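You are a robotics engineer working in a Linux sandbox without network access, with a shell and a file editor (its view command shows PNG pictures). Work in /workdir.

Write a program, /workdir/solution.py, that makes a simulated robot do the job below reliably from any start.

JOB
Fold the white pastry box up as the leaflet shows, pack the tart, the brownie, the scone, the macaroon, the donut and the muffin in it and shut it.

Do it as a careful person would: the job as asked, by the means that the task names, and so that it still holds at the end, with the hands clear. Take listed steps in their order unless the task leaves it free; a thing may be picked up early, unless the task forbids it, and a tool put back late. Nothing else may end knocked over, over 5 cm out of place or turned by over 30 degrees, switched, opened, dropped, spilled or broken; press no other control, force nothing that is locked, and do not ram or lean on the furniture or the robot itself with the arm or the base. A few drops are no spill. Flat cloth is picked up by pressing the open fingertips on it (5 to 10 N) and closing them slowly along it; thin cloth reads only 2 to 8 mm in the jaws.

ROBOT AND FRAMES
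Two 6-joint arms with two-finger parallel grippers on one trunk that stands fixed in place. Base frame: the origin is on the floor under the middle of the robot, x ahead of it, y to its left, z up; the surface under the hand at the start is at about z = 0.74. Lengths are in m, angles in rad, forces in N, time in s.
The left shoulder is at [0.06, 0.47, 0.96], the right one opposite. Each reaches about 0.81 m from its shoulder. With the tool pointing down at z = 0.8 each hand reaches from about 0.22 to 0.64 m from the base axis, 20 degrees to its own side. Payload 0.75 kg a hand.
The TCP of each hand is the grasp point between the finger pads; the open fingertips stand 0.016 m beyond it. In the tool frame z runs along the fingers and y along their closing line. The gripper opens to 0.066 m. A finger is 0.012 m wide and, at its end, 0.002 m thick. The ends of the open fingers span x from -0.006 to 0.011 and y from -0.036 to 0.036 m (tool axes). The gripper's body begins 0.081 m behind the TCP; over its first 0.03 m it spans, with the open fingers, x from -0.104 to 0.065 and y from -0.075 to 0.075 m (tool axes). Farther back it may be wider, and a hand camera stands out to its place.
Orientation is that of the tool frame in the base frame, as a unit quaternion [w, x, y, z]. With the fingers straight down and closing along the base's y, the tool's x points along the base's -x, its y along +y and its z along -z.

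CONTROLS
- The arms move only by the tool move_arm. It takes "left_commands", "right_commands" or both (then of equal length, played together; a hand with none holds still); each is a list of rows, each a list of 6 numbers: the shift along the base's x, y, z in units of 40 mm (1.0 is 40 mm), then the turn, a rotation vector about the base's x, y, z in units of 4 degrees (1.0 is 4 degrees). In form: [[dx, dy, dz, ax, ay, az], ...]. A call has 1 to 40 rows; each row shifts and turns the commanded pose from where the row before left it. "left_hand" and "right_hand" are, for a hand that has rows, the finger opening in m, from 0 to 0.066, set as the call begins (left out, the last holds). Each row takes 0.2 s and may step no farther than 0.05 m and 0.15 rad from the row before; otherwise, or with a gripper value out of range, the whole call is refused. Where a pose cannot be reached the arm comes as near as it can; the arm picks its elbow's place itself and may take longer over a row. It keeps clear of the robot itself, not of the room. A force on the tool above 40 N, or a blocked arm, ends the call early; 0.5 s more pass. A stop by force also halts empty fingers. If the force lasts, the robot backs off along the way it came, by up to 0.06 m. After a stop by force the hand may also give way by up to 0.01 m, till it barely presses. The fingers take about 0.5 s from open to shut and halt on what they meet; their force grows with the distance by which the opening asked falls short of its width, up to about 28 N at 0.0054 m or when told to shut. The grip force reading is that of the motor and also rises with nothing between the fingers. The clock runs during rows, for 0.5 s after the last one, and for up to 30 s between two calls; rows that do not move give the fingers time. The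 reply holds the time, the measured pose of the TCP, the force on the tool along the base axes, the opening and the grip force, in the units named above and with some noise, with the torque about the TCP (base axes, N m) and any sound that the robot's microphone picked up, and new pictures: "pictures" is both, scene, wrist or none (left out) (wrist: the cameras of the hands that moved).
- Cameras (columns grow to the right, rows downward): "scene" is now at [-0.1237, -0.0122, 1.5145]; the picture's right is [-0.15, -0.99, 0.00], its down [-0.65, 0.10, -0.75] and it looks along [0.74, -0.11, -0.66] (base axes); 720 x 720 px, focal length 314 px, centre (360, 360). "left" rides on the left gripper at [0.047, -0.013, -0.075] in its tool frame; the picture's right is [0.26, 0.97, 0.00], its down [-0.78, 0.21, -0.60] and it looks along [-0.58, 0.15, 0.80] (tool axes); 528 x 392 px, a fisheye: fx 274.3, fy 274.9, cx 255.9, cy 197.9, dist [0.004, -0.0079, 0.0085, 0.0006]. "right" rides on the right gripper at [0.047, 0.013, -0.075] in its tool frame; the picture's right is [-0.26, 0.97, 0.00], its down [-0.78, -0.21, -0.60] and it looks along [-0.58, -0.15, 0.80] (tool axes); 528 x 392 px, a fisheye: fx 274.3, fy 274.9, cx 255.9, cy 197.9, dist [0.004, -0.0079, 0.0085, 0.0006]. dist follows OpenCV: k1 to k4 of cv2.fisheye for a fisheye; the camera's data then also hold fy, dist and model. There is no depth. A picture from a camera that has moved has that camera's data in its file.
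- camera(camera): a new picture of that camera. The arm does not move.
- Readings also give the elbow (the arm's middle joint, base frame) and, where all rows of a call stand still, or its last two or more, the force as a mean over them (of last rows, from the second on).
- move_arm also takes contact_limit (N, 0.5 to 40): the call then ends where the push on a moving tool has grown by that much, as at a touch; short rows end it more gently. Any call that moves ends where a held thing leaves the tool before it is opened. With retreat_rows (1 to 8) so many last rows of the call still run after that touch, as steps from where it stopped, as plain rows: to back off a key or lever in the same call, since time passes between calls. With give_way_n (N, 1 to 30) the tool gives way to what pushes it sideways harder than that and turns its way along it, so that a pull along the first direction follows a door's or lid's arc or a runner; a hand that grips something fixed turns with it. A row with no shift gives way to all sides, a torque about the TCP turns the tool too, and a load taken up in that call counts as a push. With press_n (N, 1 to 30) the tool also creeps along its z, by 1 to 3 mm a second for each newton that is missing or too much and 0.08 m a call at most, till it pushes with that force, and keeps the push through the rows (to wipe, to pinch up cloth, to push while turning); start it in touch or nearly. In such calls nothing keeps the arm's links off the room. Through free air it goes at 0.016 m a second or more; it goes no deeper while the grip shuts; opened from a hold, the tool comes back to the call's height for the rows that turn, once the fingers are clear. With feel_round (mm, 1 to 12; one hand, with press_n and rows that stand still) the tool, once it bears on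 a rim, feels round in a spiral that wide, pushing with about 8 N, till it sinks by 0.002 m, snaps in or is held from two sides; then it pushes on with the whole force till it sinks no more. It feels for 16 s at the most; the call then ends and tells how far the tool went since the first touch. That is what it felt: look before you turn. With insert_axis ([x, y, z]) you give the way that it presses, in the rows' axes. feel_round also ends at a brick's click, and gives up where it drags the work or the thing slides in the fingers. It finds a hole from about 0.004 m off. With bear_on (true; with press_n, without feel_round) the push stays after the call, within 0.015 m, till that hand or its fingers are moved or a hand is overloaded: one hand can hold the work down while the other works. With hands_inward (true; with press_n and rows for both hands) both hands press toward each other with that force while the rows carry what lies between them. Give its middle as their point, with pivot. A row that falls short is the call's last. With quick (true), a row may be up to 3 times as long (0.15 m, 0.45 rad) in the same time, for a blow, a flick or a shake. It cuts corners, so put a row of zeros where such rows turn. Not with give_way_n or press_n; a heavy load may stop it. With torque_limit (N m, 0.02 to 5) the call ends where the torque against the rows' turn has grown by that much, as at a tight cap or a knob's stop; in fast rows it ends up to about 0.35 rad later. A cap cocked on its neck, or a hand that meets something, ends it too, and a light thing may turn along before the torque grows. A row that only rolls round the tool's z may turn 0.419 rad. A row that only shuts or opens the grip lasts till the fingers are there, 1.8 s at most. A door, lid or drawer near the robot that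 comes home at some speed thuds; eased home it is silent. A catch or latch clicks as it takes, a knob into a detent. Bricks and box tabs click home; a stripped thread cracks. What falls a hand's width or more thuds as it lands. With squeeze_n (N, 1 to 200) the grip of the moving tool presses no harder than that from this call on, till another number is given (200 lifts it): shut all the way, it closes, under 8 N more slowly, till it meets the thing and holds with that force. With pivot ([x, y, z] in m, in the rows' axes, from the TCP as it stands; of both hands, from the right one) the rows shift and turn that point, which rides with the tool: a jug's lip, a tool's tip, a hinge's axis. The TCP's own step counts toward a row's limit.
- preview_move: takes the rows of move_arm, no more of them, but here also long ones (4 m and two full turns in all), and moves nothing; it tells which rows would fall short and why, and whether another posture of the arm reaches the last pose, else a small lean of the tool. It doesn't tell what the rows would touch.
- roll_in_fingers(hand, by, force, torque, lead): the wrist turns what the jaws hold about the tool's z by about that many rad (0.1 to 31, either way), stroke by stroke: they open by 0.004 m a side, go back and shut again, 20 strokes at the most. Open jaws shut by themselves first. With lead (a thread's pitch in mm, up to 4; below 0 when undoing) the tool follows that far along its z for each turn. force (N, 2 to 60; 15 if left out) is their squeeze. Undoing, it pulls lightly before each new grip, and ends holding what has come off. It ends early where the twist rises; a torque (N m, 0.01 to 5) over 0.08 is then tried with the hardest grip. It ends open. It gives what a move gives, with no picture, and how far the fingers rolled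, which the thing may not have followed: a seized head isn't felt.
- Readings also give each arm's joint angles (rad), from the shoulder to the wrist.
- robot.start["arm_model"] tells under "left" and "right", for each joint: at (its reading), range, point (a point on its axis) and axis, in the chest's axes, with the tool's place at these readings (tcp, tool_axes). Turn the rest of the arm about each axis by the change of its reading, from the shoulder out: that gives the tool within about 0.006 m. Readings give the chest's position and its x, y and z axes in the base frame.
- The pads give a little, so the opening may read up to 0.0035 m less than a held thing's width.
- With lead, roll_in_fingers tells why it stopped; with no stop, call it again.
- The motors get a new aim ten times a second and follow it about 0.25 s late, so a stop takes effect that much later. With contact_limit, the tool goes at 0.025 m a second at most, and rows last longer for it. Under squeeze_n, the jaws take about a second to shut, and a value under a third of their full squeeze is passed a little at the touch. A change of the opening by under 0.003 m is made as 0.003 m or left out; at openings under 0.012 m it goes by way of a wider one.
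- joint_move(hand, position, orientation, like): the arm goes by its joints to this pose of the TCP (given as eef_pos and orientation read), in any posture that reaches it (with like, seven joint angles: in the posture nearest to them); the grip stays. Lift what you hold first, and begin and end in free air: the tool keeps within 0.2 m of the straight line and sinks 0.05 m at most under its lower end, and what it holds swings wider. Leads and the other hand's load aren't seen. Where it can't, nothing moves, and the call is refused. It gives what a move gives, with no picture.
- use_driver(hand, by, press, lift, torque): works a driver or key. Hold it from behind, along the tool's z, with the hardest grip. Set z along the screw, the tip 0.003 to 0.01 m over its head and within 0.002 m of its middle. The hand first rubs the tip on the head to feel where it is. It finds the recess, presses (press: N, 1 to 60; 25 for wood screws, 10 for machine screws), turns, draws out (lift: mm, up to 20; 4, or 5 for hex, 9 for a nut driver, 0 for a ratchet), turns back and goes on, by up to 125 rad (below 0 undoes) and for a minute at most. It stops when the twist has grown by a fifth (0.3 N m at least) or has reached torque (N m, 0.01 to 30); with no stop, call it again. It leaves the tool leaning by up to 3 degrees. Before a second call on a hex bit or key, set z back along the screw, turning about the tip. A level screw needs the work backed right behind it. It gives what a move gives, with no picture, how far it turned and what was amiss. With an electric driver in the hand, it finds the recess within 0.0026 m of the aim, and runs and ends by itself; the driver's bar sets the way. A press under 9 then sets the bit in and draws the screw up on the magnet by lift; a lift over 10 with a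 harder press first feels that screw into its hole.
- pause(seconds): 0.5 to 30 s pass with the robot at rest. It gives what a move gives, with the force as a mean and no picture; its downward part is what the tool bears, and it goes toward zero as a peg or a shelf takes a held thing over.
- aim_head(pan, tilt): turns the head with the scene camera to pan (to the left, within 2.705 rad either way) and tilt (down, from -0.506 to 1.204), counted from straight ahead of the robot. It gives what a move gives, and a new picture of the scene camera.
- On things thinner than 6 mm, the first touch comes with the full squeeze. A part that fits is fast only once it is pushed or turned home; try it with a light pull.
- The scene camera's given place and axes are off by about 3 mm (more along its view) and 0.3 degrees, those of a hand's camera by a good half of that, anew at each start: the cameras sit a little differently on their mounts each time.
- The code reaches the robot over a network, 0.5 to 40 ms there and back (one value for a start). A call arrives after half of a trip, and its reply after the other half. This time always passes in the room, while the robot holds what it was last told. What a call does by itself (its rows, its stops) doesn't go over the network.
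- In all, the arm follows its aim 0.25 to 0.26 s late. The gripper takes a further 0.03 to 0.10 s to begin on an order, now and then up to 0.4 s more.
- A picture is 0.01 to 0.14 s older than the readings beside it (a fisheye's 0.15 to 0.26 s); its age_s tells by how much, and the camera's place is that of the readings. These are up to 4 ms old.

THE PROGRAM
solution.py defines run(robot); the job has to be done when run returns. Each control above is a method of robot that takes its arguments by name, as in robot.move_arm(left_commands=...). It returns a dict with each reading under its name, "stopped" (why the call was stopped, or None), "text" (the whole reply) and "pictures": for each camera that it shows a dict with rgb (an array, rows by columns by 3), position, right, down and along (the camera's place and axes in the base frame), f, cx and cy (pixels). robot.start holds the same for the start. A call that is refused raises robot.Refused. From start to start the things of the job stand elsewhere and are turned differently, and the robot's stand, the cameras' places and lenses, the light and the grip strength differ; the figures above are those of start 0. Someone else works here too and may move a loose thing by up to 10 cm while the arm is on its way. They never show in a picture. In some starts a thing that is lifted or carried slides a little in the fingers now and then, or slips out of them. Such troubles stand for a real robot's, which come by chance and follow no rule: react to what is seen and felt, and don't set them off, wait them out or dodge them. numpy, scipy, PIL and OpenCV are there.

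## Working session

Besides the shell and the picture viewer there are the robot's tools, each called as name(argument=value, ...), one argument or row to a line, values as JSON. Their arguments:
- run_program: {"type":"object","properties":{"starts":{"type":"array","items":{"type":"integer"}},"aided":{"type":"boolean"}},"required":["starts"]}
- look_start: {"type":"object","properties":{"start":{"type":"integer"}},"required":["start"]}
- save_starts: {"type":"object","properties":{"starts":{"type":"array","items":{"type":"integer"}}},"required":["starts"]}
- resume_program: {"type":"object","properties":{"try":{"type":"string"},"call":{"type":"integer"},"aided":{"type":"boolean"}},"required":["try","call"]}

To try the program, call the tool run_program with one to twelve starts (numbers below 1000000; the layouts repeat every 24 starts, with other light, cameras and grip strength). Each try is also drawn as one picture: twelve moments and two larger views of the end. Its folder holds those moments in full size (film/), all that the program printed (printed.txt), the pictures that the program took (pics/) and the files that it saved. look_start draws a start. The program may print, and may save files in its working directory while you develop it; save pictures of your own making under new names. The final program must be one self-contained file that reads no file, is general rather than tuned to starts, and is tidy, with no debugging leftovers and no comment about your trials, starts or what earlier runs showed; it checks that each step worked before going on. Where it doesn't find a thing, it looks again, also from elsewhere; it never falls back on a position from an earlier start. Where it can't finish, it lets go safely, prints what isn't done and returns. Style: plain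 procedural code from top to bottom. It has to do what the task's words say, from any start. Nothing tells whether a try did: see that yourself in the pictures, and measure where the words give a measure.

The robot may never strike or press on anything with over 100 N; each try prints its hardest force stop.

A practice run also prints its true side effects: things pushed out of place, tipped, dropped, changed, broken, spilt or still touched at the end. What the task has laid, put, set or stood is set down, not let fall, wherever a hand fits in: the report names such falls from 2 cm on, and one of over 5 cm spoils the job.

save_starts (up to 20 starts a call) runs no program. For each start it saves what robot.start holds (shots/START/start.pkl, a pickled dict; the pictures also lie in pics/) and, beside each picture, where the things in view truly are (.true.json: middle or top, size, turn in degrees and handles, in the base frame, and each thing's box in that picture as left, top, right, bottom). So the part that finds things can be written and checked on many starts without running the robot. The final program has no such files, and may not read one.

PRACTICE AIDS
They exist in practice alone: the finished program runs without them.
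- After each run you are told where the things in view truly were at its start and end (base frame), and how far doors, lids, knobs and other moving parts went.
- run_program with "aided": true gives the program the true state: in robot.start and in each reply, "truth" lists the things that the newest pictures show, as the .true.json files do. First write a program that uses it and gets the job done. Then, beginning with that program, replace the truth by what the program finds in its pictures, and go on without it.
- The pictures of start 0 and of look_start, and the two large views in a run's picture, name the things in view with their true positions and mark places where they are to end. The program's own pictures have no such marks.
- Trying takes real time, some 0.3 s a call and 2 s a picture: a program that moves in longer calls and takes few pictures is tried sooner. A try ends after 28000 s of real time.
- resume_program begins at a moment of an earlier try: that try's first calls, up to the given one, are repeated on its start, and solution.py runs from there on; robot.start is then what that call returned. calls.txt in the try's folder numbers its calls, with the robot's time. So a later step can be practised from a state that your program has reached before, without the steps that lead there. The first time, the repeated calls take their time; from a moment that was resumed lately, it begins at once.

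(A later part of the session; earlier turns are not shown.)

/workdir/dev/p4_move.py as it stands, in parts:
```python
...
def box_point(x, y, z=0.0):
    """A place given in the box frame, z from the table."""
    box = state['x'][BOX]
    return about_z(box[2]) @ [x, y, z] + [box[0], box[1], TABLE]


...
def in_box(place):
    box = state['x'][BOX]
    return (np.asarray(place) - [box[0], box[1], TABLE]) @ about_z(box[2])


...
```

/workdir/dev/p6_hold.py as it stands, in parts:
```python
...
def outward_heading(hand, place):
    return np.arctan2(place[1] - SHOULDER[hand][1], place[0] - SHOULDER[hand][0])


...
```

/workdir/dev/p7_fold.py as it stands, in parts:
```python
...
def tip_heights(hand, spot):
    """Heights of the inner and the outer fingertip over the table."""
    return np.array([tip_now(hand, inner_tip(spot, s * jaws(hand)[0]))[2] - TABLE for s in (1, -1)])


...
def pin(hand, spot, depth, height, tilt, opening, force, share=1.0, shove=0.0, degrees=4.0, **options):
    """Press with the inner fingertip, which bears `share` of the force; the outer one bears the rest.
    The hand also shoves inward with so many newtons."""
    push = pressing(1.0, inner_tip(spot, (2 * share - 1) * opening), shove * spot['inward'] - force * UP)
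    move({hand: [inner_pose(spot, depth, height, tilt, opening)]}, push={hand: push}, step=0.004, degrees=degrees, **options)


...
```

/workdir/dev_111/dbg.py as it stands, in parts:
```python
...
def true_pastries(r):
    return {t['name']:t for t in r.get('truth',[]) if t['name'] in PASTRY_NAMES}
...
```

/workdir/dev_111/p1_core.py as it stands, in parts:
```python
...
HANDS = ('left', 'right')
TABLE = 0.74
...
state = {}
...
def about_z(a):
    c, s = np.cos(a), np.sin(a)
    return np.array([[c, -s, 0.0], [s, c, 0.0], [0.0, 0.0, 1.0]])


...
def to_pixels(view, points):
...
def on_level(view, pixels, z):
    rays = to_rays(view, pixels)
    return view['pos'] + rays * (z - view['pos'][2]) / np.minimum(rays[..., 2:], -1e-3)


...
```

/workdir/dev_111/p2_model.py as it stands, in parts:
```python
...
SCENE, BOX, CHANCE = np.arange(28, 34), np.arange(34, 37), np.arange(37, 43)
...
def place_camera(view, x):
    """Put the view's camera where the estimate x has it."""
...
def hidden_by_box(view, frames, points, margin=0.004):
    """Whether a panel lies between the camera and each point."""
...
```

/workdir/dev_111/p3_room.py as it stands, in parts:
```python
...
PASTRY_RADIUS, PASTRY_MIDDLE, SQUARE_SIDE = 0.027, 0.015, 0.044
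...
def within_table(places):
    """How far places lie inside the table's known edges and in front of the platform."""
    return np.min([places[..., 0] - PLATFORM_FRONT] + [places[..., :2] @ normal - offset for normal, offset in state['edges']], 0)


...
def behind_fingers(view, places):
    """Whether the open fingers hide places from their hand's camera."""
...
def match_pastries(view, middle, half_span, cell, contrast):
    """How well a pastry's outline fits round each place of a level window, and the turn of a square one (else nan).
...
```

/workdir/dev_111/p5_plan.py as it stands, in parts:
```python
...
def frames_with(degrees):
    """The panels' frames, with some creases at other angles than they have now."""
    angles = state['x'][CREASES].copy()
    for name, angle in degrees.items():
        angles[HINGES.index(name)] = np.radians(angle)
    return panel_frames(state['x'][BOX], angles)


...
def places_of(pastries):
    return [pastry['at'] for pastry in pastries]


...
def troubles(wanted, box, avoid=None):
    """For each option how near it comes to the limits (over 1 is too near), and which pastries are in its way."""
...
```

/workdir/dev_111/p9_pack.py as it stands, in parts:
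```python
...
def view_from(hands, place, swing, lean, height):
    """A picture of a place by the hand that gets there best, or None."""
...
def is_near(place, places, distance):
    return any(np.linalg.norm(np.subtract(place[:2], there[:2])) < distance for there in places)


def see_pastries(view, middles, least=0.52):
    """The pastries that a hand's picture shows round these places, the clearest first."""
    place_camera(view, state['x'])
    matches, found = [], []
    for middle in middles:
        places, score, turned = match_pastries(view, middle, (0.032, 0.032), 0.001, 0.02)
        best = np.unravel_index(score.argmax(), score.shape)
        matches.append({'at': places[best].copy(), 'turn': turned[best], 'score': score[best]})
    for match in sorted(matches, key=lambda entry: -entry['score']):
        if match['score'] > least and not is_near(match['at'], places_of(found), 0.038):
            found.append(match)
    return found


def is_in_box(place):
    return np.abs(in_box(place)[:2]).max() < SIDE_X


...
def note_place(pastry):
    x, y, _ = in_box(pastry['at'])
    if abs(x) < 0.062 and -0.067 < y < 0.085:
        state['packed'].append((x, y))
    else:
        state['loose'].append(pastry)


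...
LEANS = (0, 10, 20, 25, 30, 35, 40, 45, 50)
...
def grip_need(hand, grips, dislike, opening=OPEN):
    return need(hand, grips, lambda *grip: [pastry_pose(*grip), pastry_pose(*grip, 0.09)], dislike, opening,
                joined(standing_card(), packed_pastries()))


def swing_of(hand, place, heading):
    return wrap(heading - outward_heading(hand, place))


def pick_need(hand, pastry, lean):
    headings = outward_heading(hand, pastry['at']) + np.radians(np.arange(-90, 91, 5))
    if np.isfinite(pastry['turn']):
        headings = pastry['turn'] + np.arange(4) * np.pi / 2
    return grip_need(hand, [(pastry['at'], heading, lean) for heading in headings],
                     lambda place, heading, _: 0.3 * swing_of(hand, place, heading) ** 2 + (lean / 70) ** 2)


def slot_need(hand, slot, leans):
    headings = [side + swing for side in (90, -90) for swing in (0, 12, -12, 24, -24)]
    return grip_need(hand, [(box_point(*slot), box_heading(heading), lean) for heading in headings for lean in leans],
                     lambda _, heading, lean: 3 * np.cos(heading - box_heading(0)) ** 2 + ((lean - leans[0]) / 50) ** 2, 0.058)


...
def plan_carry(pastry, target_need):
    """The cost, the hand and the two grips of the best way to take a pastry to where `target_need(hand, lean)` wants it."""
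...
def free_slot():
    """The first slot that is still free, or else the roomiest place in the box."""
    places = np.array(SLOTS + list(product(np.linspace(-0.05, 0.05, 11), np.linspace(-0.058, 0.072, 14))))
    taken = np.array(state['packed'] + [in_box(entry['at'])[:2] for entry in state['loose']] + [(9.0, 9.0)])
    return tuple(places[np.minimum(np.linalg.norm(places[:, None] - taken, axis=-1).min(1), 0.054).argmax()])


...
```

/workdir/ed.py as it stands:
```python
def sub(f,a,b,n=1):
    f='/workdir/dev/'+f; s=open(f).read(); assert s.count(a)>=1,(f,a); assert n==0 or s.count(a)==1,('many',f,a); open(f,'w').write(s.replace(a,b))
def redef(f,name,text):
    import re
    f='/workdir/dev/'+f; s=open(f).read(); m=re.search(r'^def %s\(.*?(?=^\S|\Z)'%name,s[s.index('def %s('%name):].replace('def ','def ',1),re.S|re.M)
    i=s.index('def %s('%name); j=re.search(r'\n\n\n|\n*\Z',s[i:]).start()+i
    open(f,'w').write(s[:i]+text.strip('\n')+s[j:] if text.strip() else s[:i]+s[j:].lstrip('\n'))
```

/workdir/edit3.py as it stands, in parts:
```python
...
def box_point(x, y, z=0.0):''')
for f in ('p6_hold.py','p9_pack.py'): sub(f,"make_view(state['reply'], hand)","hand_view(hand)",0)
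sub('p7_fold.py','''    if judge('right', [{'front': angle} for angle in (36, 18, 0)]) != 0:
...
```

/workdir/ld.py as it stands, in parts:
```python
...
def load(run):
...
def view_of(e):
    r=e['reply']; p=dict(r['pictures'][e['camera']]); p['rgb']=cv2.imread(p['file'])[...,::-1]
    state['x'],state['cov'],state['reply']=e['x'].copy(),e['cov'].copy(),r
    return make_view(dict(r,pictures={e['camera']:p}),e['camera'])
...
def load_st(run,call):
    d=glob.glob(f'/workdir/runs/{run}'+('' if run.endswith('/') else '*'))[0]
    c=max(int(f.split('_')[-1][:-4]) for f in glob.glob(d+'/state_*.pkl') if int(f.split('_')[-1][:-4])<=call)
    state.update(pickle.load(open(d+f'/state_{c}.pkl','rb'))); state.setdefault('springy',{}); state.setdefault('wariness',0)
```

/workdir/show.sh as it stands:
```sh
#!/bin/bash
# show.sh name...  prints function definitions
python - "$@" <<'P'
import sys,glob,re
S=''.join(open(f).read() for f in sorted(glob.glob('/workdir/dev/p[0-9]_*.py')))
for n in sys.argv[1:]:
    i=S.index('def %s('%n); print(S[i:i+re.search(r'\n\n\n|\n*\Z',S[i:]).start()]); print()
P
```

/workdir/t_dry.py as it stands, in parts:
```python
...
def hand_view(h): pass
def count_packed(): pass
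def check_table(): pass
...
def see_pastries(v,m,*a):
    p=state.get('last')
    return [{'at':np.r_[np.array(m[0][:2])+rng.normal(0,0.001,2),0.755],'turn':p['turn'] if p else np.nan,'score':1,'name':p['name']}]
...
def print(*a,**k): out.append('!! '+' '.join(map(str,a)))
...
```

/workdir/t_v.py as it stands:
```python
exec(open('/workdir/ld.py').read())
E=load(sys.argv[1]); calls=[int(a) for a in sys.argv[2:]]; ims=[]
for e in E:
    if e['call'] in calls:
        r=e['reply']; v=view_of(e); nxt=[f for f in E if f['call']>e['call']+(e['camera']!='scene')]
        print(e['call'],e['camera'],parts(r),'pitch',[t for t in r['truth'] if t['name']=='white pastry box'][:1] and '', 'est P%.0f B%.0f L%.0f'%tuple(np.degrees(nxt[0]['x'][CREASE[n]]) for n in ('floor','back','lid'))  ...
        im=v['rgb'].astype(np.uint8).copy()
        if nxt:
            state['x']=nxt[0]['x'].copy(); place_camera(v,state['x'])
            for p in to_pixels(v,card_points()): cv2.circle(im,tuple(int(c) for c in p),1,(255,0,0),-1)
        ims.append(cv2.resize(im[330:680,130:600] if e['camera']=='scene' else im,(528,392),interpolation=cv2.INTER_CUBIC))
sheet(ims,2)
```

View /workdir/pics/m.png

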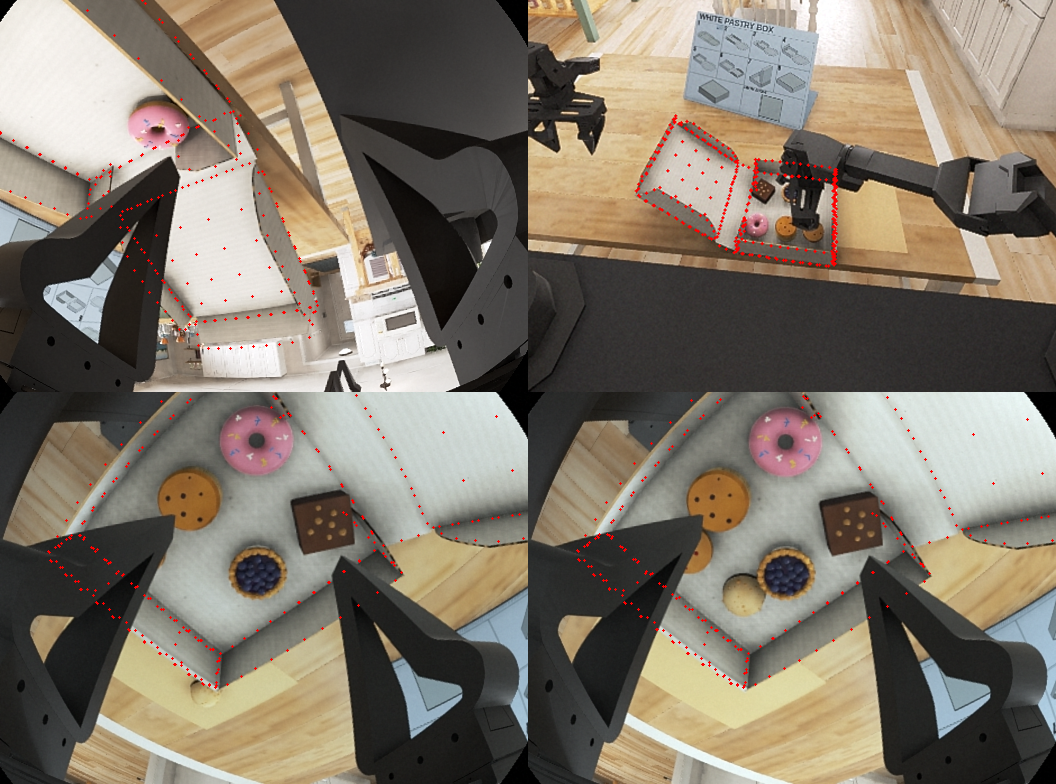

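```bash
cd /workdir; grep "find_pastries" runs/112_start37/printed.txt | cut -c1-220 | head; sed -n '/^== 404/,/^== 480/p' runs/112_start37/printed.txt | cut -c1-200 | head -30; ./show.sh behind_fingers hidden_by_box top_view; cat dev/p8_lid.py
```

```text
    23 find_pastries tar(361,-80)e(0,-1)0.92 bro(367,-167)e(-10,0)0.90 muf(541,-245)e(-10,-1)0.75 don(520,-53)e(-8,-1)0.75 sco(373,-248)e(-1,-1)0.68 mac(465,-136)e(-13,-6)0.65
    26 find_pastries tar(361,-80)e(0,-1)0.92 bro(367,-167)e(-10,0)0.91 don(520,-53)e(-8,-1)0.76 muf(541,-245)e(-10,-1)0.73 sco(373,-248)e(-1,-1)0.68 mac(460,-128)e(-18,2)0.51
    107 find_pastries tar(361,-80)e(0,-1)0.91 bro(367,-167)e(-10,0)0.91 don(520,-53)e(-8,-1)0.76 muf(541,-245)e(-10,-1)0.74 sco(373,-248)e(-1,-1)0.65 mac(454,-128)e(-24,2)0.50
    272 find_pastries tar(361,-80)e(0,-1)0.92 bro(367,-167)e(-10,0)0.90 don(523,-53)e(-5,-1)0.77 muf(541,-245)e(-10,-1)0.73 sco(373,-248)e(-1,-1)0.67 mac(454,-128)e(-24,2)0.54
    284 find_pastries bro(370,-167)e(-7,0)0.91sq tar(463,-266)e(-2,-2)0.88 don(523,-53)e(-5,-1)0.76 muf(541,-245)e(-10,-1)0.74 sco(370,-248)e(-4,-1)0.69 mac(460,-128)e(-18,2)0.48
    356 find_pastries bro(367,-167)e(-10,0)0.90sq tar(463,-266)e(-2,-2)0.87 don(520,-53)e(-8,-1)0.75 muf(541,-245)e(-10,-1)0.75 sco(370,-248)e(-4,-1)0.68 mac(451,-128)e(-27,2)0.49
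    514 find_pastries bro(367,-167)e(-10,0)0.90sq tar(463,-266)e(-2,-2)0.87 don(523,-53)e(-5,-1)0.76 muf(541,-245)e(-10,-1)0.75 sco(370,-248)e(-4,-1)0.67 mac(460,-128)e(-18,2)0.48
    541 find_pastries bro(367,-167)e(-10,0)0.90sq tar(463,-266)e(-2,-2)0.87 muf(541,-245)e(-10,-1)0.74 sco(373,-248)e(-1,-1)0.67
== 404 t=740 pressing in the wings ('wing-',)
    404 check_jaws right 5.4/33
    407 look_over 193/210 box(367,57,-7.0) err(-6.4,-3.0,-0.4)
    407 look_close left box(366,57,-6.8) err(-7.1,-3.2,-0.2) s90.0/90.0
  !! 419 ['stopped in row 2 (left hand): the force on the tool passed its limit at 52 N (the readings are from after the stop); the commanded']
pressing in the wings: stopped in row 2 (left hand): the force on the tool passed its limit at 52 N (the readings are from after the stop); the commanded pose is now the measured one
    424 look_over 225/251 box(373,55,-8.1) err(-5.2,-3.3,-0.0) OFF w-:63/96
    424 settle [  0.   1. -10.]
    431 look_over 278/296 box(373,55,-8.1) err(-5.2,-3.0,0.1)
    431 look_close right box(369,56,-8.1) err(-8.8,-2.7,0.0) s90.0/90.0
    433 check_jaws right 5.4/33
    433 check_jaws right 5.4/33
    435 look_over 172/192 box(370,55,-8.5) err(-7.1,-3.1,-0.4) OFF w-:63/96
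    435 look_close left box(370,55,-8.5) err(-7.1,-3.1,-0.4) OFF w-:63/96 s90.0/90.0
  !! 447 ['stopped in row 2 (left hand): the force on the tool passed its limit at 48 N (the readings are from after the stop); the commanded']
pressing in the wings: stopped in row 2 (left hand): the force on the tool passed its limit at 48 N (the readings are from after the stop); the commanded pose is now the measured one
    452 look_over 253/280 box(375,53,-9.8) err(-5.8,-2.4,-0.1) OFF w-:64/98
    453 settle [ -0.   1. -20.]
    460 look_over 301/324 box(375,53,-9.8) err(-5.7,-2.3,-0.0)
    460 look_close right box(371,53,-9.8) err(-9.8,-2.5,-0.0) s90.0/90.0
    462 check_jaws right 5.4/33
    462 check_jaws right 5.4/33
    464 look_over 149/168 box(374,52,-10.1) err(-7.3,-2.4,-0.4) OFF w-:64/98
    464 look_close left box(374,52,-10.1) err(-7.3,-2.4,-0.4) OFF w-:64/98 s90.0/90.0
    479 judge 0 [172, 123] box(376,51,-11.5) err(-6.9,-1.6,-0.2) I=93 F=90 T=87 w-=101 s-=90 fl=68 s+=90
480 peek cpu 3 I=93 F=90 T=87 w-=101 s-=90 fl=68 s+=90 box(376,51,-11.5) err(-6.9,-1.6,-0.2)
== 480 t=862 pressing in the wings ('wing+',)
def behind_fingers(view, places):
    """Whether the open fingers hide places from their hand's camera."""
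    mask = np.zeros(view['rgb'].shape[:2], np.uint8)
    if view['camera'] != 'scene':
        local = dict(view, pos=state['mount'][view['camera']][0], axes=state['mount'][view['camera']][1])
        for edges in finger_edges(view['opening'][view['camera']], -0.05, 2.3)[0].reshape(2, 3, -1, 3):
            cv2.fillPoly(mask, [to_pixels(local, np.vstack([edges[1], edges[2, ::-1]])).astype(np.int32)], 1)
    return sample(grown(mask, 4), to_pixels(view, places), 0)

def hidden_by_box(view, frames, points, margin=0.004):
    """Whether a panel lies between the camera and each point."""
    hidden = np.zeros(len(points), bool)
    back = view['pos'] - points
    length = np.linalg.norm(back, axis=1)
    for name, (rotation, shift) in frames.items():
        start, way = (points - shift) @ rotation, back @ rotation
        t = -start[:, 2] / np.where(np.abs(way[:, 2]) < 1e-9, 1e-9, way[:, 2])
        hidden |= (t * length > margin) & (t < 1) & inside_outline(PANELS[name][3], start[:, :2] + t[:, None] * way[:, :2])
    return hidden

def top_view(view, middle, half_span, cell, height=0.0):
    """The picture laid on a level plane: the cells' places, their log colours, and which of them are seen."""
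    x, y = (np.arange(-half, half + cell / 2, cell) for half in half_span)
    places = np.dstack([*np.meshgrid(middle[0] + x, middle[1] + y, indexing='ij'), np.full((len(x), len(y)), TABLE + height)])
    pixels = to_pixels(view, places).astype(np.float32)
    colours = cv2.remap(np.log(view['rgb'] + 12), pixels, None, cv2.INTER_LINEAR, borderMode=cv2.BORDER_REPLICATE)
    seen = (pixels > 2).all(-1) & (pixels < np.array(view['rgb'].shape[1::-1]) - 3).all(-1)
    return places, colours, seen & (unit(places - view['pos']) @ view['axes'][2] > 0.2)

# ---------------------------------------------------------------- the lid's wings and flap
# The right hand holds the box by its front wall and tips it up, so that the left one can get round the lid.

WINGS = ('wing-', 'wing+')
PITCH, DROOP = 25, -7
OVER_WING = ((0.026, 0.055, 15), (0.028, 0.012, 15), (0.05, 0.008, 3))
FLATTEN = ((0.051, 5, 0.06), (0.053, 11, 0.054), (0.055, 17, 0.049), (0.057, 22, 0.044), (0.058, 25, 0.038), (0.058, 23, 0.031),
           (0.058, 19, 0.025), (0.057, 15, 0.021))


def grasp_pose(frame, point, way, flip):
    """The jaws hold a panel by its faces; `point` is the TCP and `way` the fingers' direction on the flat blank."""
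    rotation, shift = frame
    along, across = rotation @ unit([*way, 0]), flip * rotation[:, 2]
    return rotation @ np.array(point) + shift, np.column_stack([np.cross(across, along), across, along])


def tipped(pose, pitch, swing):
    """Where a pose goes when the box is tipped up about its front crease and swung about the middle of that."""
    return turned_pose(pose, box_point(0, -END_Y), turn(UP, swing) @ turn(box_way(1, 0), pitch))


def front_grasp(offset, flip, lean, height=0.036):
    way = np.sin(np.radians(lean)), np.cos(np.radians(lean))
    return grasp_pose(frames_with({'floor': 0, 'front': 90})['front'], (offset, -END_Y - height, 0.0023), way, flip)


def grasp_need():
    return need('right', product((0.0, -0.03, -0.06, 0.03), (1, -1), range(-40, 41, 10)),
                lambda *option: [tipped(front_grasp(*option), *stance) for stance in ((0, 0), (PITCH, 0), (40, -10))],
                lambda offset, flip, lean: (offset / 0.15) ** 2 + (lean / 60) ** 2, 0.01)


def tip_box(pitch, swing=0):
    """The right hand tips the box up about its front crease, and swings it while it is up."""
    (pose, box), (pitch_now, swing_now), poses = state['grasp'], state['stance'], []
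    if (pitch, swing) == state['stance']:
        return
    high, state['x'][BOX], state['stance'] = max(pitch, pitch_now), box, (pitch, swing)
    for start, end in (((pitch_now, swing_now), (high, swing_now)), ((high, swing_now), (high, swing)), ((high, swing), (pitch, swing))):
        poses += [tipped(pose, *stance) for stance in np.linspace(start, end, int(np.abs(np.subtract(end, start)).max() / 3) + 2)[1:]]
    state['x'][BOX] = np.r_[tipped((box_point(0, 0), np.eye(3)), 0, swing)[0][:2], box[2] + np.radians(swing)]
    set_creases({'floor': pitch, 'back': DROOP if pitch else 0}, 0.05 if pitch else 0.002)
    move({'right': poses}, touching=('right',), wait=1)


def take_box(need_of, *arguments):
    """Hold the box by its front wall; returns the best option for what the left hand wants to do then."""
    if state['arm']['right']['holds']:
        tip_box(state['stance'][0])
    if not state['arm']['right']['holds'] or choose(need_of(*arguments)) is None:
        let_go()
        option = settle(grasp_need(), need_of(*arguments), lifts_lid=True)
        rest('left')
        approach('right', front_grasp(*option, 0.085), 0.03)
        grasp_card('right', front_grasp(*option), 'the front wall', 0.003, 0.009)
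        state['arm']['right']['holds'], state['stance'] = 'box', (0, 0)
        state['grasp'] = (front_grasp(*option), state['x'][BOX].copy())
    check_jaws('right', 'the front wall', 0.003, 0.009)
    wanted = need_of(*arguments)
    return wanted['options'][weigh(wanted, state['x'][BOX])[0]]


def rim_grasp(name, flip, slant, angle, back=0.0, creases=()):
    """The jaws hold a wing by its far end, or the flap by its middle. The fingers point along the lid, but for a slant."""
    side, way = PANELS[name][2][0], turn(UP, slant) @ [0, -1, 0]
    point = np.array([side * (LID_X + 0.031), 0.342 if side else 0.402, 0.0]) - back * way
    return grasp_pose(frames_with({**dict(creases), name: angle})[name], point, way[:2], flip)


def rim_need(name):
    creases = {'floor': 0, 'back': DROOP}

    def poses_of(pitch, swing, *grasp):
        steps = ((0, 0.05), (0, 0), (45, 0), (90, 0), (130, 0), (72, 0.07))
        return [tipped(rim_grasp(name, *grasp, *step, creases), pitch, swing) for step in steps]

    pitches, slants = ((PITCH, 21, 18), (0, 20, -20)) if name == 'flap' else ((PITCH, 32, 40), (0,))
    wanted = need('left', product(pitches, (0, -10, -20, 10), (1, -1), slants), poses_of,
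                  lambda pitch, swing, flip, slant: ((pitch - PITCH) / 20) ** 2 + (swing / 35) ** 2 + (slant / 20) ** 2, 0.01)
    lid = card_points('lid', creases)[::3]
    wanted['lid'] = in_box([[tipped((point, np.eye(3)), *option[:2])[0] for point in lid] for option in wanted['options']])
    return wanted


def fold_rim(name):
    """Take a wing or the flap by its faces and turn it up, well past the square."""
    option, most = take_box(rim_need, name), 135 if name == 'flap' else 125
    stance, grasp = option[:2], option[2:]
    if stance != state['stance']:
        rest('left')
    tip_box(*stance)
    look_over()
    start = np.clip(crease_angle(name), 0, 75)
    approach('left', rim_grasp(name, *grasp, start, 0.05), 0.05, height=0.2)
    grasp_card('left', rim_grasp(name, *grasp, start), 'the rim of the lid')
    move({'left': [rim_grasp(name, *grasp, angle) for angle in np.arange(most, start, -6)[::-1]]}, degrees=8.2, touching=('left',), wait=1)
    held = jaws('left')[0] > 0.0004
    move({'left': [rim_grasp(name, *grasp, angle) for angle in np.linspace(most, 72, 10)[1:]]}, degrees=8.2, touching=('left',))
    set_jaws('left', 0.025)
    move({'left': [rim_grasp(name, *grasp, 72, 0.07)]}, look=not held)
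    set_creases({name: spring_back(most) + 2})
    folded = held or judge('left', [{name: angle} for angle in (65, 40, 20, 0)]) == 0
    if stance[1]:
        rest('left')
    if not folded:
        raise Mishap('the rim of the lid slipped out of the jaws')


def flatten_need(name):
    steps = [(*step, OPEN) for step in OVER_WING] + [(depth, 0.0, tilt, opening) for depth, tilt, opening in FLATTEN[::2]]
    return need('left', product((0.0, 0.02, -0.02), (1, -1), (0, 10, -10, 20, -20)),
                lambda *option: [inner_pose(crease_spot(name, *option), *step) for step in steps],
                lambda offset, finger, lean: (offset / 0.1) ** 2 + (lean / 30) ** 2, 0.04)


def flatten_wing(name):
    """Pin the lid with one fingertip and hold a wing flat on it with the other, so that it stays in past the square."""
    option = take_box(flatten_need, name)
    tip_box(0)
    approach('left', inner_pose(crease_spot(name, *option), *OVER_WING[0], OPEN), OPEN)
    spot = crease_spot(name, *option)
    move({'left': [inner_pose(spot, *step, OPEN) for step in OVER_WING]}, step=0.01)
    pin('left', spot, 0.05, 0.0, 3, OPEN, 20, wait=1)
    for depth, tilt, opening in FLATTEN:
        pin('left', spot, depth, 0.0, tilt, opening, 20, grip={'left': opening}, wait=1)
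    pin('left', spot, depth, 0.0, tilt, opening, 20, wait=35)
    flat = tip_heights('left', spot)[1] < 0.011
    for depth, tilt, opening in FLATTEN[-3::-3]:
        pin('left', spot, depth - 0.006, 0.0, tilt, opening, 6, grip={'left': opening}, wait=1)
    move({'left': [inner_pose(spot, 0.044, 0.07, 0, OPEN)]}, grip={'left': OPEN}, look=True)
    if judge('left', [{name: angle} for angle in (97, 65)]) != 0 or not flat:
        raise Mishap('the wing does not stay in')


# ---------------------------------------------------------------- raising and shutting the lid
# The lid's ways are lists of angles of the back wall and of the lid.

RAISE_WAY = [(back, 0) for back in range(25, 91, 5)] + [(90, lid) for lid in range(5, 31, 5)]
SHUT_WAY = RAISE_WAY[:14] + [(90, lid) for lid in range(8, 74, 5)]
TUCK_PATH = ((0.027, 0.13, -25, 0.046), (0.027, 0.108, -25, 0.046), (0.051, 0.099, -25, 0.046), (0.051, 0.079, -25, 0.046),
             (0.051, 0.079, -12, 0.056), (0.051, 0.078, 0, OPEN), (0.051, 0.052, 0, OPEN))


def push_pose(heading, y, back, lid):
    """The shut fingertips bear on the outside of the lid, at this y of the flat blank."""
    rotation, shift = frames_with({'floor': 0, 'back': back, 'lid': lid})['lid']
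    tool = tool_axes(box_heading(heading), about_z(box_heading(heading))[:, 0], np.interp(back + lid, (45, 110, 180), (65, 50, 25)))
    return tip_pose(rotation @ [0, y, -0.002] + shift, tool)


def push_need(y, way):
    return need('left', product(range(-105, -14, 15), [y]),
                lambda *option: [behind_lid(option)] + [push_pose(*option, *step) for step in way[::3]],
                lambda heading, _: ((heading + 90) / 70) ** 2, 0.0)


def behind_lid(option):
    """The pose from which the fingertips go in under the lid."""
    tcp, tool = push_pose(*option, *RAISE_WAY[0])
    end = in_box(card_points('lid', {'floor': 0, 'flap': 65}))[:, 1].max()
    return tcp + box_way(0, end + 0.02 - in_box(tcp + tool @ TIP)[1]), tool


def raise_back():
    """The right hand tips the box till the left one gets under the lid, which then stands the back wall up."""
    option, flat = take_box(push_need, 0.31, RAISE_WAY), crease_angle('back') < 25
    tip_box(0)
    behind = behind_lid(option)
    travel('left', behind, 0.09, grip={'left': 0.0})
    tip_box(PITCH + 1 if flat else 0)
    move({'left': [push_pose(*option, *RAISE_WAY[0])]})
    tip_box(0)
    move({'left': [push_pose(*option, *step) for step in RAISE_WAY]}, touching=('left',), wait=45)
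    move({'left': [push_pose(*option, *step) for step in RAISE_WAY[::-1]] + [behind]}, touching=('left',), step=0.012, look=True)
    if judge('left', [{'back': back, 'lid': lid} for back, lid in ((32, 10), (0, 0))]) != 0:
        raise Mishap('the back wall does not rise')


def backstop_pose(end, heading, lean, gap):
    """The open fingertips stand outside the front wall (end -1) or the back wall (end 1)."""
    heading = box_heading(heading - 90 * end)
    return tip_pose(box_point(0, end * (END_Y + 0.004 + gap), 0.034 + 0.005 * end), tool_axes(heading, about_z(heading)[:, 0], lean))


def backstop_need(end):
    return need('left' if end > 0 else 'right', product((0, 10, -10), (50, 45, 55) if end < 0 else (40, 30, 50)),
                lambda *option: [backstop_pose(end, *option, gap) for gap in (0.0, 0.03)],
                lambda heading, lean: (heading / 20) ** 2 + ((lean - 45 + 5 * end) / 40) ** 2, 0.04)


def tuck_poses(spot):
    return [inner_pose(spot, *step) for step in TUCK_PATH]


def shut_needs():
    return [push_need(0.27, SHUT_WAY), backstop_need(-1), front_need(tuck_poses, 0.046), backstop_need(1)]


def shut_lid():
    """The left hand lowers the lid; the right one takes it over, bends the flap in and presses it home.
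    Each time the other hand keeps the box from sliding. The flap's spring then holds the lid shut."""
    needs = shut_needs()
    settle(*needs, lifts_lid=True)
    push, front, tuck, back = (insist(wanted) for wanted in needs)
    approach('right', raised(backstop_pose(-1, *front, 0.03), 0.07), 0.04)
    move({'right': [backstop_pose(-1, *front, gap) for gap in (0.02, 0.0)]}, step=0.01)
    travel('left', behind_lid(push), 0.09, grip={'left': 0.0})
    move({'left': [push_pose(*push, *step) for step in SHUT_WAY]}, touching=('left',), step=0.012, wait=20)
    set_creases({'back': 90, 'lid': SHUT_WAY[-1][1]}, 0.03)
    state['arm']['left']['holds'] = 'lid'
    move({'right': [backstop_pose(-1, *front, 0.05)]})
    approach('right', inner_pose(crease_spot('front', *tuck), -0.02, 0.15, -25, 0.046), 0.046, height=0.1)
    spot = crease_spot('front', *tuck)
    poses = tuck_poses(spot)
    move({'right': poses[:2]}, step=0.01, touching=('right',))
    lift_off('left', 0.04)
    state['arm']['left']['holds'] = None
    move({'left': [raised(backstop_pose(1, *back, 0.025), 0.11), backstop_pose(1, *back, 0.025)]}, grip={'left': 0.04})
    move({'left': [backstop_pose(1, *back, 0.0)]}, step=0.006, touching=('left',))
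    for pose, step in zip(poses[2:-1], TUCK_PATH[2:]):
        move({'right': [pose]}, grip={'right': step[3]}, step=0.004, degrees=3, touching=('right',), wait=1)
    move({'right': poses[-1:]}, push={'right': pressing(6, inner_tip(spot, OPEN))}, step=0.003, wait=60)
    move({'right': [inner_pose(spot, 0.051, 0.075, 0, OPEN)]}, step=0.002, touching=('right',))
    move({'left': [backstop_pose(1, *back, 0.04), raised(backstop_pose(1, *back, 0.04), 0.1)]}, step=0.012)
    move({'right': [inner_pose(spot, -0.03, 0.15, -25, OPEN)]}, wait=15, look=True)
    judge('right', [{'back': back, 'lid': lid, 'flap': flap} for back, lid, flap in ((88, 90, 90), (87, 80, 90), (80, 65, 72), (48, 42, 70))])
    if crease_angle('back') + crease_angle('lid') < 174:
        raise Mishap('the lid springs open')


def lid_needs():
    needs = [rim_need(name) for name in WINGS + ('flap',)] + [flatten_need(name) for name in WINGS]
    return needs + [grasp_need(), push_need(0.31, RAISE_WAY)]
```

```bash
cd /workdir; python - <<'E'
from ed import *
sub('p8_lid.py','''    flat = tip_heights('left', spot)[1] < 0.011
''','''    flat = tip_heights('left', spot)[1] < 0.011
    pin('left', spot, depth, 0.0, tilt, opening, 4, wait=2)
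''')
redef('p9_pack.py','count_packed','''def in_plain_view(view, place):
    """Whether a pastry at this place would show nearly whole in a picture."""
    ring = np.r_[place[:2], TABLE + PASTRY_MIDDLE] + [0.016 * about_z(angle)[:, 0] for angle in np.arange(8) * np.pi / 4]
    pixels = to_pixels(view, ring)
    if (pixels < 3).any() or (pixels > np.array(view['rgb'].shape[1::-1]) - 4).any():
        return False
    return not (behind_fingers(view, ring) | hidden_by_box(view, frames_with({}), ring, 0.0)).any()


def count_packed():
    """Look into the box from several sides, till each part of it was in plain view; a packed pastry whose place
    never was stays counted. One that lies where the wings or the flap come down counts as loose."""
    middles = [box_point(x, y) for x, y in product((-0.055, 0.0, 0.055), repeat=2)]
    found, unseen, unchecked = [], middles, [box_point(*slot) for slot in state['packed']]
    for number, (hand, swing) in enumerate((('left', 0), ('right', 0), ('left', 60), ('right', -60), ('left', -60), ('right', 60))):
        view = view_from([hand], box_point(0, 0), swing, -15, 0.22) if unseen or number < 2 else None
        if view is not None:
            found += [pastry for pastry in see_pastries(view, middles, 0.6) if not is_near(pastry['at'], places_of(found), 0.035)]
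            unseen, unchecked = ([place for place in places if not in_plain_view(view, place)] for places in (unseen, unchecked))
    state['loose'] = [pastry for pastry in state['loose'] if not is_in_box(pastry['at'])]
    state['packed'] = [tuple(in_box(place)[:2]) for place in unchecked if not is_near(place, places_of(found), 0.035)]
    for pastry in found:
        note_place(pastry)
''')
E
python t_v.py 112_start37 535 540 596 597 >/dev/null; ls /tmp/dry_* | head -80 | tr '\n' ' '; cat t_dry.py
```

```text
/tmp/dry_0_check_table.pkl /tmp/dry_0_easier_side.pkl /tmp/dry_0_flatten_wingwing+.pkl /tmp/dry_0_flatten_wingwing-.pkl /tmp/dry_0_fold_earbackear+.pkl /tmp/dry_0_fold_earbackear-.pkl /tmp/dry_0_fold_earfrontear+.pkl /tmp/dry_0_fold_earfrontear-.pkl /tmp/dry_0_fold_rimflap.pkl /tmp/dry_0_fold_rimwing+.pkl /tmp/dry_0_fold_rimwing-.pkl /tmp/dry_0_fold_sideside+.pkl /tmp/dry_0_fold_sideside-.pkl /tmp/dry_0_lambdaforpacking.pkl /tmp/dry_0_lambdafrontwall.pkl /tmp/dry_0_lambdasidewall.pkl /tmp/dry_0_lambdathelid.pkl /tmp/dry_0_pack_one.pkl /tmp/dry_0_raise_back.pkl /tmp/dry_0_raise_front.pkl /tmp/dry_0_roll_front.pkl /tmp/dry_0_shut_lid.pkl /tmp/dry_0_squeeze_earbackear+.pkl /tmp/dry_0_squeeze_earbackear-.pkl /tmp/dry_0_survey.pkl /tmp/dry_10_check_table.pkl /tmp/dry_10_easier_side.pkl /tmp/dry_10_flatten_wingwing+.pkl /tmp/dry_10_flatten_wingwing-.pkl /tmp/dry_10_fold_earbackear+.pkl /tmp/dry_10_fold_earbackear-.pkl /tmp/dry_10_fold_earfrontear+.pkl /tmp/dry_10_fold_earfrontear-.pkl /tmp/dry_10_fold_rimflap.pkl /tmp/dry_10_fold_rimwing+.pkl /tmp/dry_10_fold_rimwing-.pkl /tmp/dry_10_fold_sideside+.pkl /tmp/dry_10_fold_sideside-.pkl /tmp/dry_10_lambdaforpacking.pkl /tmp/dry_10_lambdafrontwall.pkl /tmp/dry_10_lambdasidewall.pkl /tmp/dry_10_lambdathelid.pkl /tmp/dry_10_pack_one.pkl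 /tmp/dry_10_raise_back.pkl /tmp/dry_10_raise_front.pkl /tmp/dry_10_roll_front.pkl /tmp/dry_10_shut_lid.pkl /tmp/dry_10_squeeze_earbackear+.pkl /tmp/dry_10_squeeze_earbackear-.pkl /tmp/dry_10_survey.pkl /tmp/dry_11_check_table.pkl /tmp/dry_11_easier_side.pkl /tmp/dry_11_flatten_wingwing+.pkl /tmp/dry_11_flatten_wingwing-.pkl /tmp/dry_11_fold_earbackear+.pkl /tmp/dry_11_fold_earbackear-.pkl /tmp/dry_11_fold_earfrontear+.pkl /tmp/dry_11_fold_earfrontear-.pkl /tmp/dry_11_fold_rimflap.pkl /tmp/dry_11_fold_rimwing+.pkl /tmp/dry_11_fold_rimwing-.pkl /tmp/dry_11_fold_sideside+.pkl /tmp/dry_11_fold_sideside-.pkl /tmp/dry_11_lambdaforpacking.pkl /tmp/dry_11_lambdafrontwall.pkl /tmp/dry_11_lambdasidewall.pkl /tmp/dry_11_lambdathelid.pkl /tmp/dry_11_pack_one.pkl /tmp/dry_11_raise_back.pkl /tmp/dry_11_raise_front.pkl /tmp/dry_11_roll_front.pkl /tmp/dry_11_shut_lid.pkl /tmp/dry_11_squeeze_earbackear+.pkl /tmp/dry_11_squeeze_earbackear-.pkl /tmp/dry_11_survey.pkl /tmp/dry_12_check_table.pkl /tmp/dry_12_easier_side.pkl /tmp/dry_12_flatten_wingwing+.pkl /tmp/dry_12_flatten_wingwing-.pkl /tmp/dry_12_fold_earbackear+.pkl # kinematic dry run of the whole job: python t_dry.py layout[:seed] ...
exec(open('/workdir/ld.py').read())
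import time,traceback,os
TP=pickle.load(open('true_pose.pkl','rb'))
_s=open('dev_103/p3_room.py').read(); exec(_s[_s.index('def find_room'):_s.index('def within_table')])
out=[]; worst={}
def who():
    names=[f.name for f in traceback.extract_stack()[:-2] if f.name not in('<module>','<lambda>','attempt','_attempt','do_job','move','dry','pin','g')]
    return '/'.join(names[-2:]) if names[-1] not in('travel','approach','rest') else '/'.join(names[-3:])
def note(kind,value):
    k=(kind,who()); worst[k]=min(worst.get(k,9),value)
def move(paths,grip=None,push=None,step=0.022,degrees=5.0,touching=(),wait=0,look=False,**o):
    poses={h:fill_in(state['arm'][h]['goal'],p,step,degrees) for h,p in paths.items()}
    for h,v in (grip or {}).items(): state['arm'][h]['opening']=v
    for h,p in poses.items():
        a=state['arm'][h]; tcp,tool=stacked(p); c,r=balls=arm_balls(h,tcp,tool,a['opening'])
        g=(gap_to_leaflet(c)-r).min()
        if g<0.006: note('LEAF',g)
        g=(np.linalg.norm(np.maximum(c[...,[0,2]]-[PLATFORM_FRONT,PLATFORM_TOP],0),axis=-1)-r).min()
        if g<0.006: note('PLAT',g)
        g=gap_between(balls,standing_arm(other(h))).min()
        if g<0.004 and len(paths)<2: note('ARM',g)
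        if 'pastry' not in who() and 'set_down' not in who():
            g=gap_between(balls,joined(loose_pastries(),packed_pastries())).min()
            if g<0.0: note('PAST',g)
        if who().split('/')[-1] in('travel',):
            g=gap_between((c[:-3],r),standing_card()).min(initial=1)
            if g<-0.004: note('CARD',g)
        s=strain(h,tcp,tool).max()
        if s>1.12: note('STRAIN',-s/100)
        for pose in p[::3]+p[-1:]: a['q']=joints_for(h,*pose,a['q'])
        a['goal']=p[-1]; a['push']=(push or {}).get(h,np.zeros(6))
def shift_aim(h,shifts,**o): state['arm'][h]['opening']=o.get(h+'_hand',state['arm'][h]['opening'])
def fix_aim(h): state['arm'][h]['exact']=True
def jaws(h): return (0.045 if state['arm'][h]['holds']=='pastry' else max(state['arm'][h]['opening'],0.002)),5
def check_jaws(*a): pass
def look_over(*a): pass
def look_close(h): pass
def hand_view(h): pass
def count_packed(): pass
def check_table(): pass
def bear_down(h,pose,push): move({h:[pose]},push={h:push})
def judge(h,c): set_creases(c[0]); return 0
def see_pastries(v,m,*a):
    p=state.get('last')
    return [{'at':np.r_[np.array(m[0][:2])+rng.normal(0,0.001,2),0.755],'turn':p['turn'] if p else np.nan,'score':1,'name':p['name']}]
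def find_pastries():
    for h in HANDS: rest(h)
_carry=carry_pastry
def carry_pastry(p,tn):
    state['last']=p; c,h,s,e=plan_carry(p,tn); r=_carry(p,tn); r['turn']=p['turn']+e[1]-s[1]; r['at'][:2]+=rng.normal(0,0.003,2)
    out.append(p['name'][:2]+h[0].upper()+('' if is_in_box(r['at']) else '(%.0f,%.0f)'%tuple(r['at'][:2]*100))); return r
_pinch=pinch_up
def pinch_up(spot,touch,sq):
    _pinch(spot,touch,sq); state['x'][BOX]+=np.r_[spot['inward'][:2]*rng.uniform(0.004,0.011),rng.normal(0,0.012)]
    return 34 if rng.random()<0.35 else 0
def look_over(*a): pass
def press_tabs_home(*a): state['clicks']+=2
_move_box=move_box
def move_box(t):
    b=state['x'][BOX].copy(); _move_box(t)
    if np.abs(b-state['x'][BOX]).max()>0:
        state['x'][BOX]+=rng.normal(0,[0.002,0.003,0.008]); out.append('[%.0f,%.0f,%.0f]'%tuple(state['x'][BOX]*[1000,1000,57.3]))
def survey():
    for h in HANDS: state['arm'][h]['goal']=rest_pose(h); state['arm'][h]['q']=inverse(h,*rest_pose(h))
_attempt=attempt
def print(*a,**k): out.append('!! '+' '.join(map(str,a)))
def attempt(what,step,*a):
    t=time.process_time(); n=len(out)
    pickle.dump({k:v for k,v in state.items() if k not in('robot','reply')},open('/tmp/dry_%s_%s.pkl'%(NAME,step.__name__.strip('<>')+(what.split()[-2]+what.split()[-1] if 'room' in what else ''.join(a).replace(' ',''))),'wb'))
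    r=_attempt(what,step,*a); t=time.process_time()-t
    if len(out)>n and 'packing the' not in what: out.insert(n,'<'+(what.split('for ')[-1].replace('the ','').replace(' wall','') if 'room' in what else step.__name__+' '+''.join(a))+':')
    if t>40: out.append('%.0fs'%t)
    if PLOT and 'room' in what: ims.append(plot(size=300))
    return r
def dry(s,seed):
    global rng; rng=np.random.default_rng(seed*100+s)
    r=pickle.load(open(f'shots/{s}/start.pkl','rb'))
    class R: start=r; Refused=ZeroDivisionError
    state.clear(); start_estimate(); start_arms(R); state.update({'edges': [], 'leaflet': None, 'loose': [], 'packed': [], 'empty': [],'springy':{},'wariness':0})
    state['mount']={h:find_mount(make_view(r,h)) for h in HANDS}
    state['x'][BOX]=TP[s]; find_room(make_view(r,'scene'))
    if s in(2,8,15,23): state['edges']=[(about_z(np.radians(a))[:2,0],o) for a,o in((135,-0.645),(45,0.153))]
    elif len(state['edges'])<2: state['edges']=state['edges'][:1]+[(np.array([1.0,0]),0.226 if s in(4,9) else 0.25)]
    state['leaflet']['at']+=rng.normal(0,0.003,2)
    T=json.load(open(glob.glob(f'shots/{s}/pics/*scene*.true.json')[0]))['things']
    state['loose']=[{'at':np.r_[t['centre'][:2],0.755],'name':t['name'],'turn':np.radians(t['yaw']) if t['name']=='brownie' else np.nan} for t in T if t['name'] in PASTRY_NAMES]
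    if PLOT: ims.append(plot(size=300))
    try: do_job(); out.append('DONE')
    except GiveUp as g: out.append('GAVE UP')
    let_go()
    for h in HANDS: rest(h)
PLOT='-p' in sys.argv; ims=[]
if __name__=='__main__':
    for NAME in [a for a in sys.argv[1:] if a!='-p']:
        s,seed=(list(map(int,NAME.split(':')))+[0])[:2]; out.clear(); worst.clear(); t=time.time()
        try: dry(s,seed)
        except Exception: out.append('CRASH '+traceback.format_exc()[-600:])
        sys.stdout.write('%s (%.0fs) %s\n   %s\n'%(NAME,time.time()-t,' '.join(out),'; '.join('%s %s %.0f'%(*k,v*(1000 if k[0]!='STRAIN' else -10000)) for k,v in worst.items()))); sys.stdout.flush()
    if PLOT: sheet(ims,4)
```

View /workdir/pics/m.png

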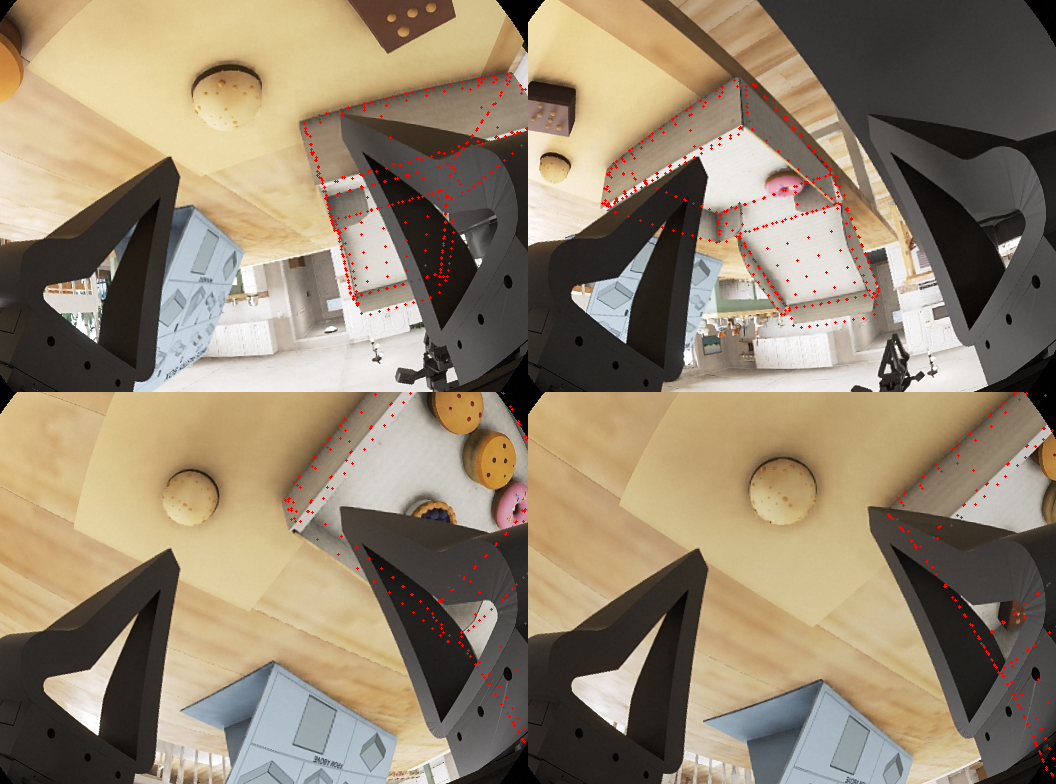

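```bash
cd /workdir; cat > t_sc.py <<'E'
from ld import *
rng=np.random.default_rng(0)
res={c:([],[]) for c in (0.02,0.012,0.007)}
for run in sys.argv[1:]:
    E=load(run); load_st(run,10000)
    for e in E:
        if e['camera']=='scene' or not e['tag'].startswith('packing'): continue
        v=view_of(e); place_camera(v,state['x']); T=true_pastries(e['reply'])
        tip=v['pos']+v['axes'][2]*0
        aim=on_level(v,np.array([[256,100.]]),TABLE+0.015)[0]
        P={n:np.array(t['centre']) for n,t in T.items()}
        near=[n for n in P if np.linalg.norm(P[n][:2]-aim[:2])<0.035]
        cases=[(n,P[n]) for n in near]
        for _ in range(6):
            m=aim+np.r_[rng.uniform(-0.09,0.09,2),0]
            if all(np.linalg.norm(m[:2]-p[:2])>0.085 for p in P.values()) and within_table(m)>0.03: cases.append((None,m)); break
        for n,m in cases:
            row=[]
            for c in res:
                pl,sc,_=match_pastries(v,m,(0.032,0.032),0.001,c); b=np.unravel_index(sc.argmax(),sc.shape)
                res[c][n is None].append(sc[b]); row.append('%.2f e%.0f'%(sc[b],1000*np.linalg.norm((pl[b]-m)[:2])))
            if n and res[0.02][0][-1]<0.68 or not n and res[0.02][1][-1]>0.45: print(run,e['call'],n,row)
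for c,(a,b) in res.items(): print(c,len(a),np.round(np.percentile(a,[0,5,50])*100),len(b),np.round(np.percentile(b,[50,90,100])*100))
E
(OMP_NUM_THREADS=1 python t_sc.py 112_start37 112_start35 111_start39 > o1.txt &  OMP_NUM_THREADS=1 python t_sc.py 112_start36 111_start32 104_start28 104_start30 > o2.txt; wait); cat o1.txt o2.txt
```

```text
112_start37 535 macaroon ['0.53 e13', '0.59 e13', '0.65 e13']
112_start37 608 macaroon ['0.67 e6', '0.75 e6', '0.81 e6']
112_start37 608 muffin ['0.63 e30', '0.69 e30', '0.75 e30']
0.02 46 [53. 68. 86.] 67 [28. 36. 43.]
0.012 46 [59. 74. 91.] 67 [33. 42. 48.]
0.007 46 [65. 77. 94.] 67 [38. 49. 54.]
0.02 43 [74. 78. 85.] 31 [31. 38. 43.]
0.012 43 [78. 83. 90.] 31 [36. 42. 46.]
0.007 43 [80. 87. 94.] 31 [41. 47. 49.]
```

```bash
cd /workdir; python - <<'E'
from ed import *
sub('p9_pack.py','def see_pastries(view, middles, least=0.52):','def see_pastries(view, middles, least=0.47):')
redef('p9_pack.py','pick_need','''def pick_need(hand, pastry, lean):
    """A round pastry can be taken from any side, a square one by two of its faces or a little askew."""
    headings = dict.fromkeys(outward_heading(hand, pastry['at']) + np.radians(np.arange(-90, 91, 5)), 0.0)
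    if np.isfinite(pastry['turn']):
        headings = {pastry['turn'] + np.radians(side + askew): (askew / 12) ** 2 for side in range(0, 360, 90) for askew in range(-16, 17, 8)}
    return grip_need(hand, [(pastry['at'], heading, lean) for heading in headings],
                     lambda place, heading, _: headings[heading] + 0.3 * swing_of(hand, place, heading) ** 2 + (lean / 70) ** 2)
''')
E
cat > t_pk.py <<'E'
from ld import *
for f in sys.argv[1:]:
    state.update(pickle.load(open(f,'rb')))
    if len(state['loose'])==0: continue
    slot=free_slot(); o=[]
    for p in state['loose']:
        c=plan_carry(p,lambda hand,lean:slot_need(hand,slot,[lean]))[0]
        best=min((min(troubles(pick_need(h,p,l),state['x'][BOX])[0]),h,l) for h in HANDS for l in LEANS)
        o.append('%s(%.0f,%.0f) c%.1f t%.2f%s%d'%(p.get('name','')[:3],*(p['at'][:2]*1000),c,best[0],best[1][0],best[2]))
    print(f[5:],state['x'][BOX]*[1000,1000,57.3],*o)
E
python t_pk.py /tmp/dry_2_pack_one.pkl /tmp/dry_{2,8,15,23}:*_pack_one.pkl /tmp/dry_{8,15,23}_pack_one.pkl
```

```text
dry_2_pack_one.pkl [430.3 -42.5  12.9] bro(617,-49) cinf t1.18r40
dry_2:1_pack_one.pkl [443.7 -44.2   7.9] bro(544,-266) c0.8 t0.00r10
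dry_2:2_pack_one.pkl [425.8 -21.5   7.8] bro(590,-53) c2.9 t1.02r30
dry_8:1_pack_one.pkl [414.4 -20.3   7.5] bro(571,-2) cinf t1.30r35
dry_8:2_pack_one.pkl [390.8  -3.7   8.8] muf(570,-266) c0.7 t0.00r20
dry_15:1_pack_one.pkl [419.1 -21.7   3.1] bro(585,-55) cinf t1.23r30
dry_23:1_pack_one.pkl [427.7 -17.5   8.4] bro(597,-71) c2.6 t0.88r30
dry_23:2_pack_one.pkl [427.8 -27.5   7.7] tar(651,-207) c1.5 t0.28r40
dry_8_pack_one.pkl [416.5 -20.7  -2.7] muf(567,-263) c0.7 t0.00r10
dry_15_pack_one.pkl [419.1 -13.7   2.8] bro(585,-55) cinf t1.23r30
dry_23_pack_one.pkl [427.4 -18.5   7.6] tar(651,-207) c1.5 t0.28r40
```

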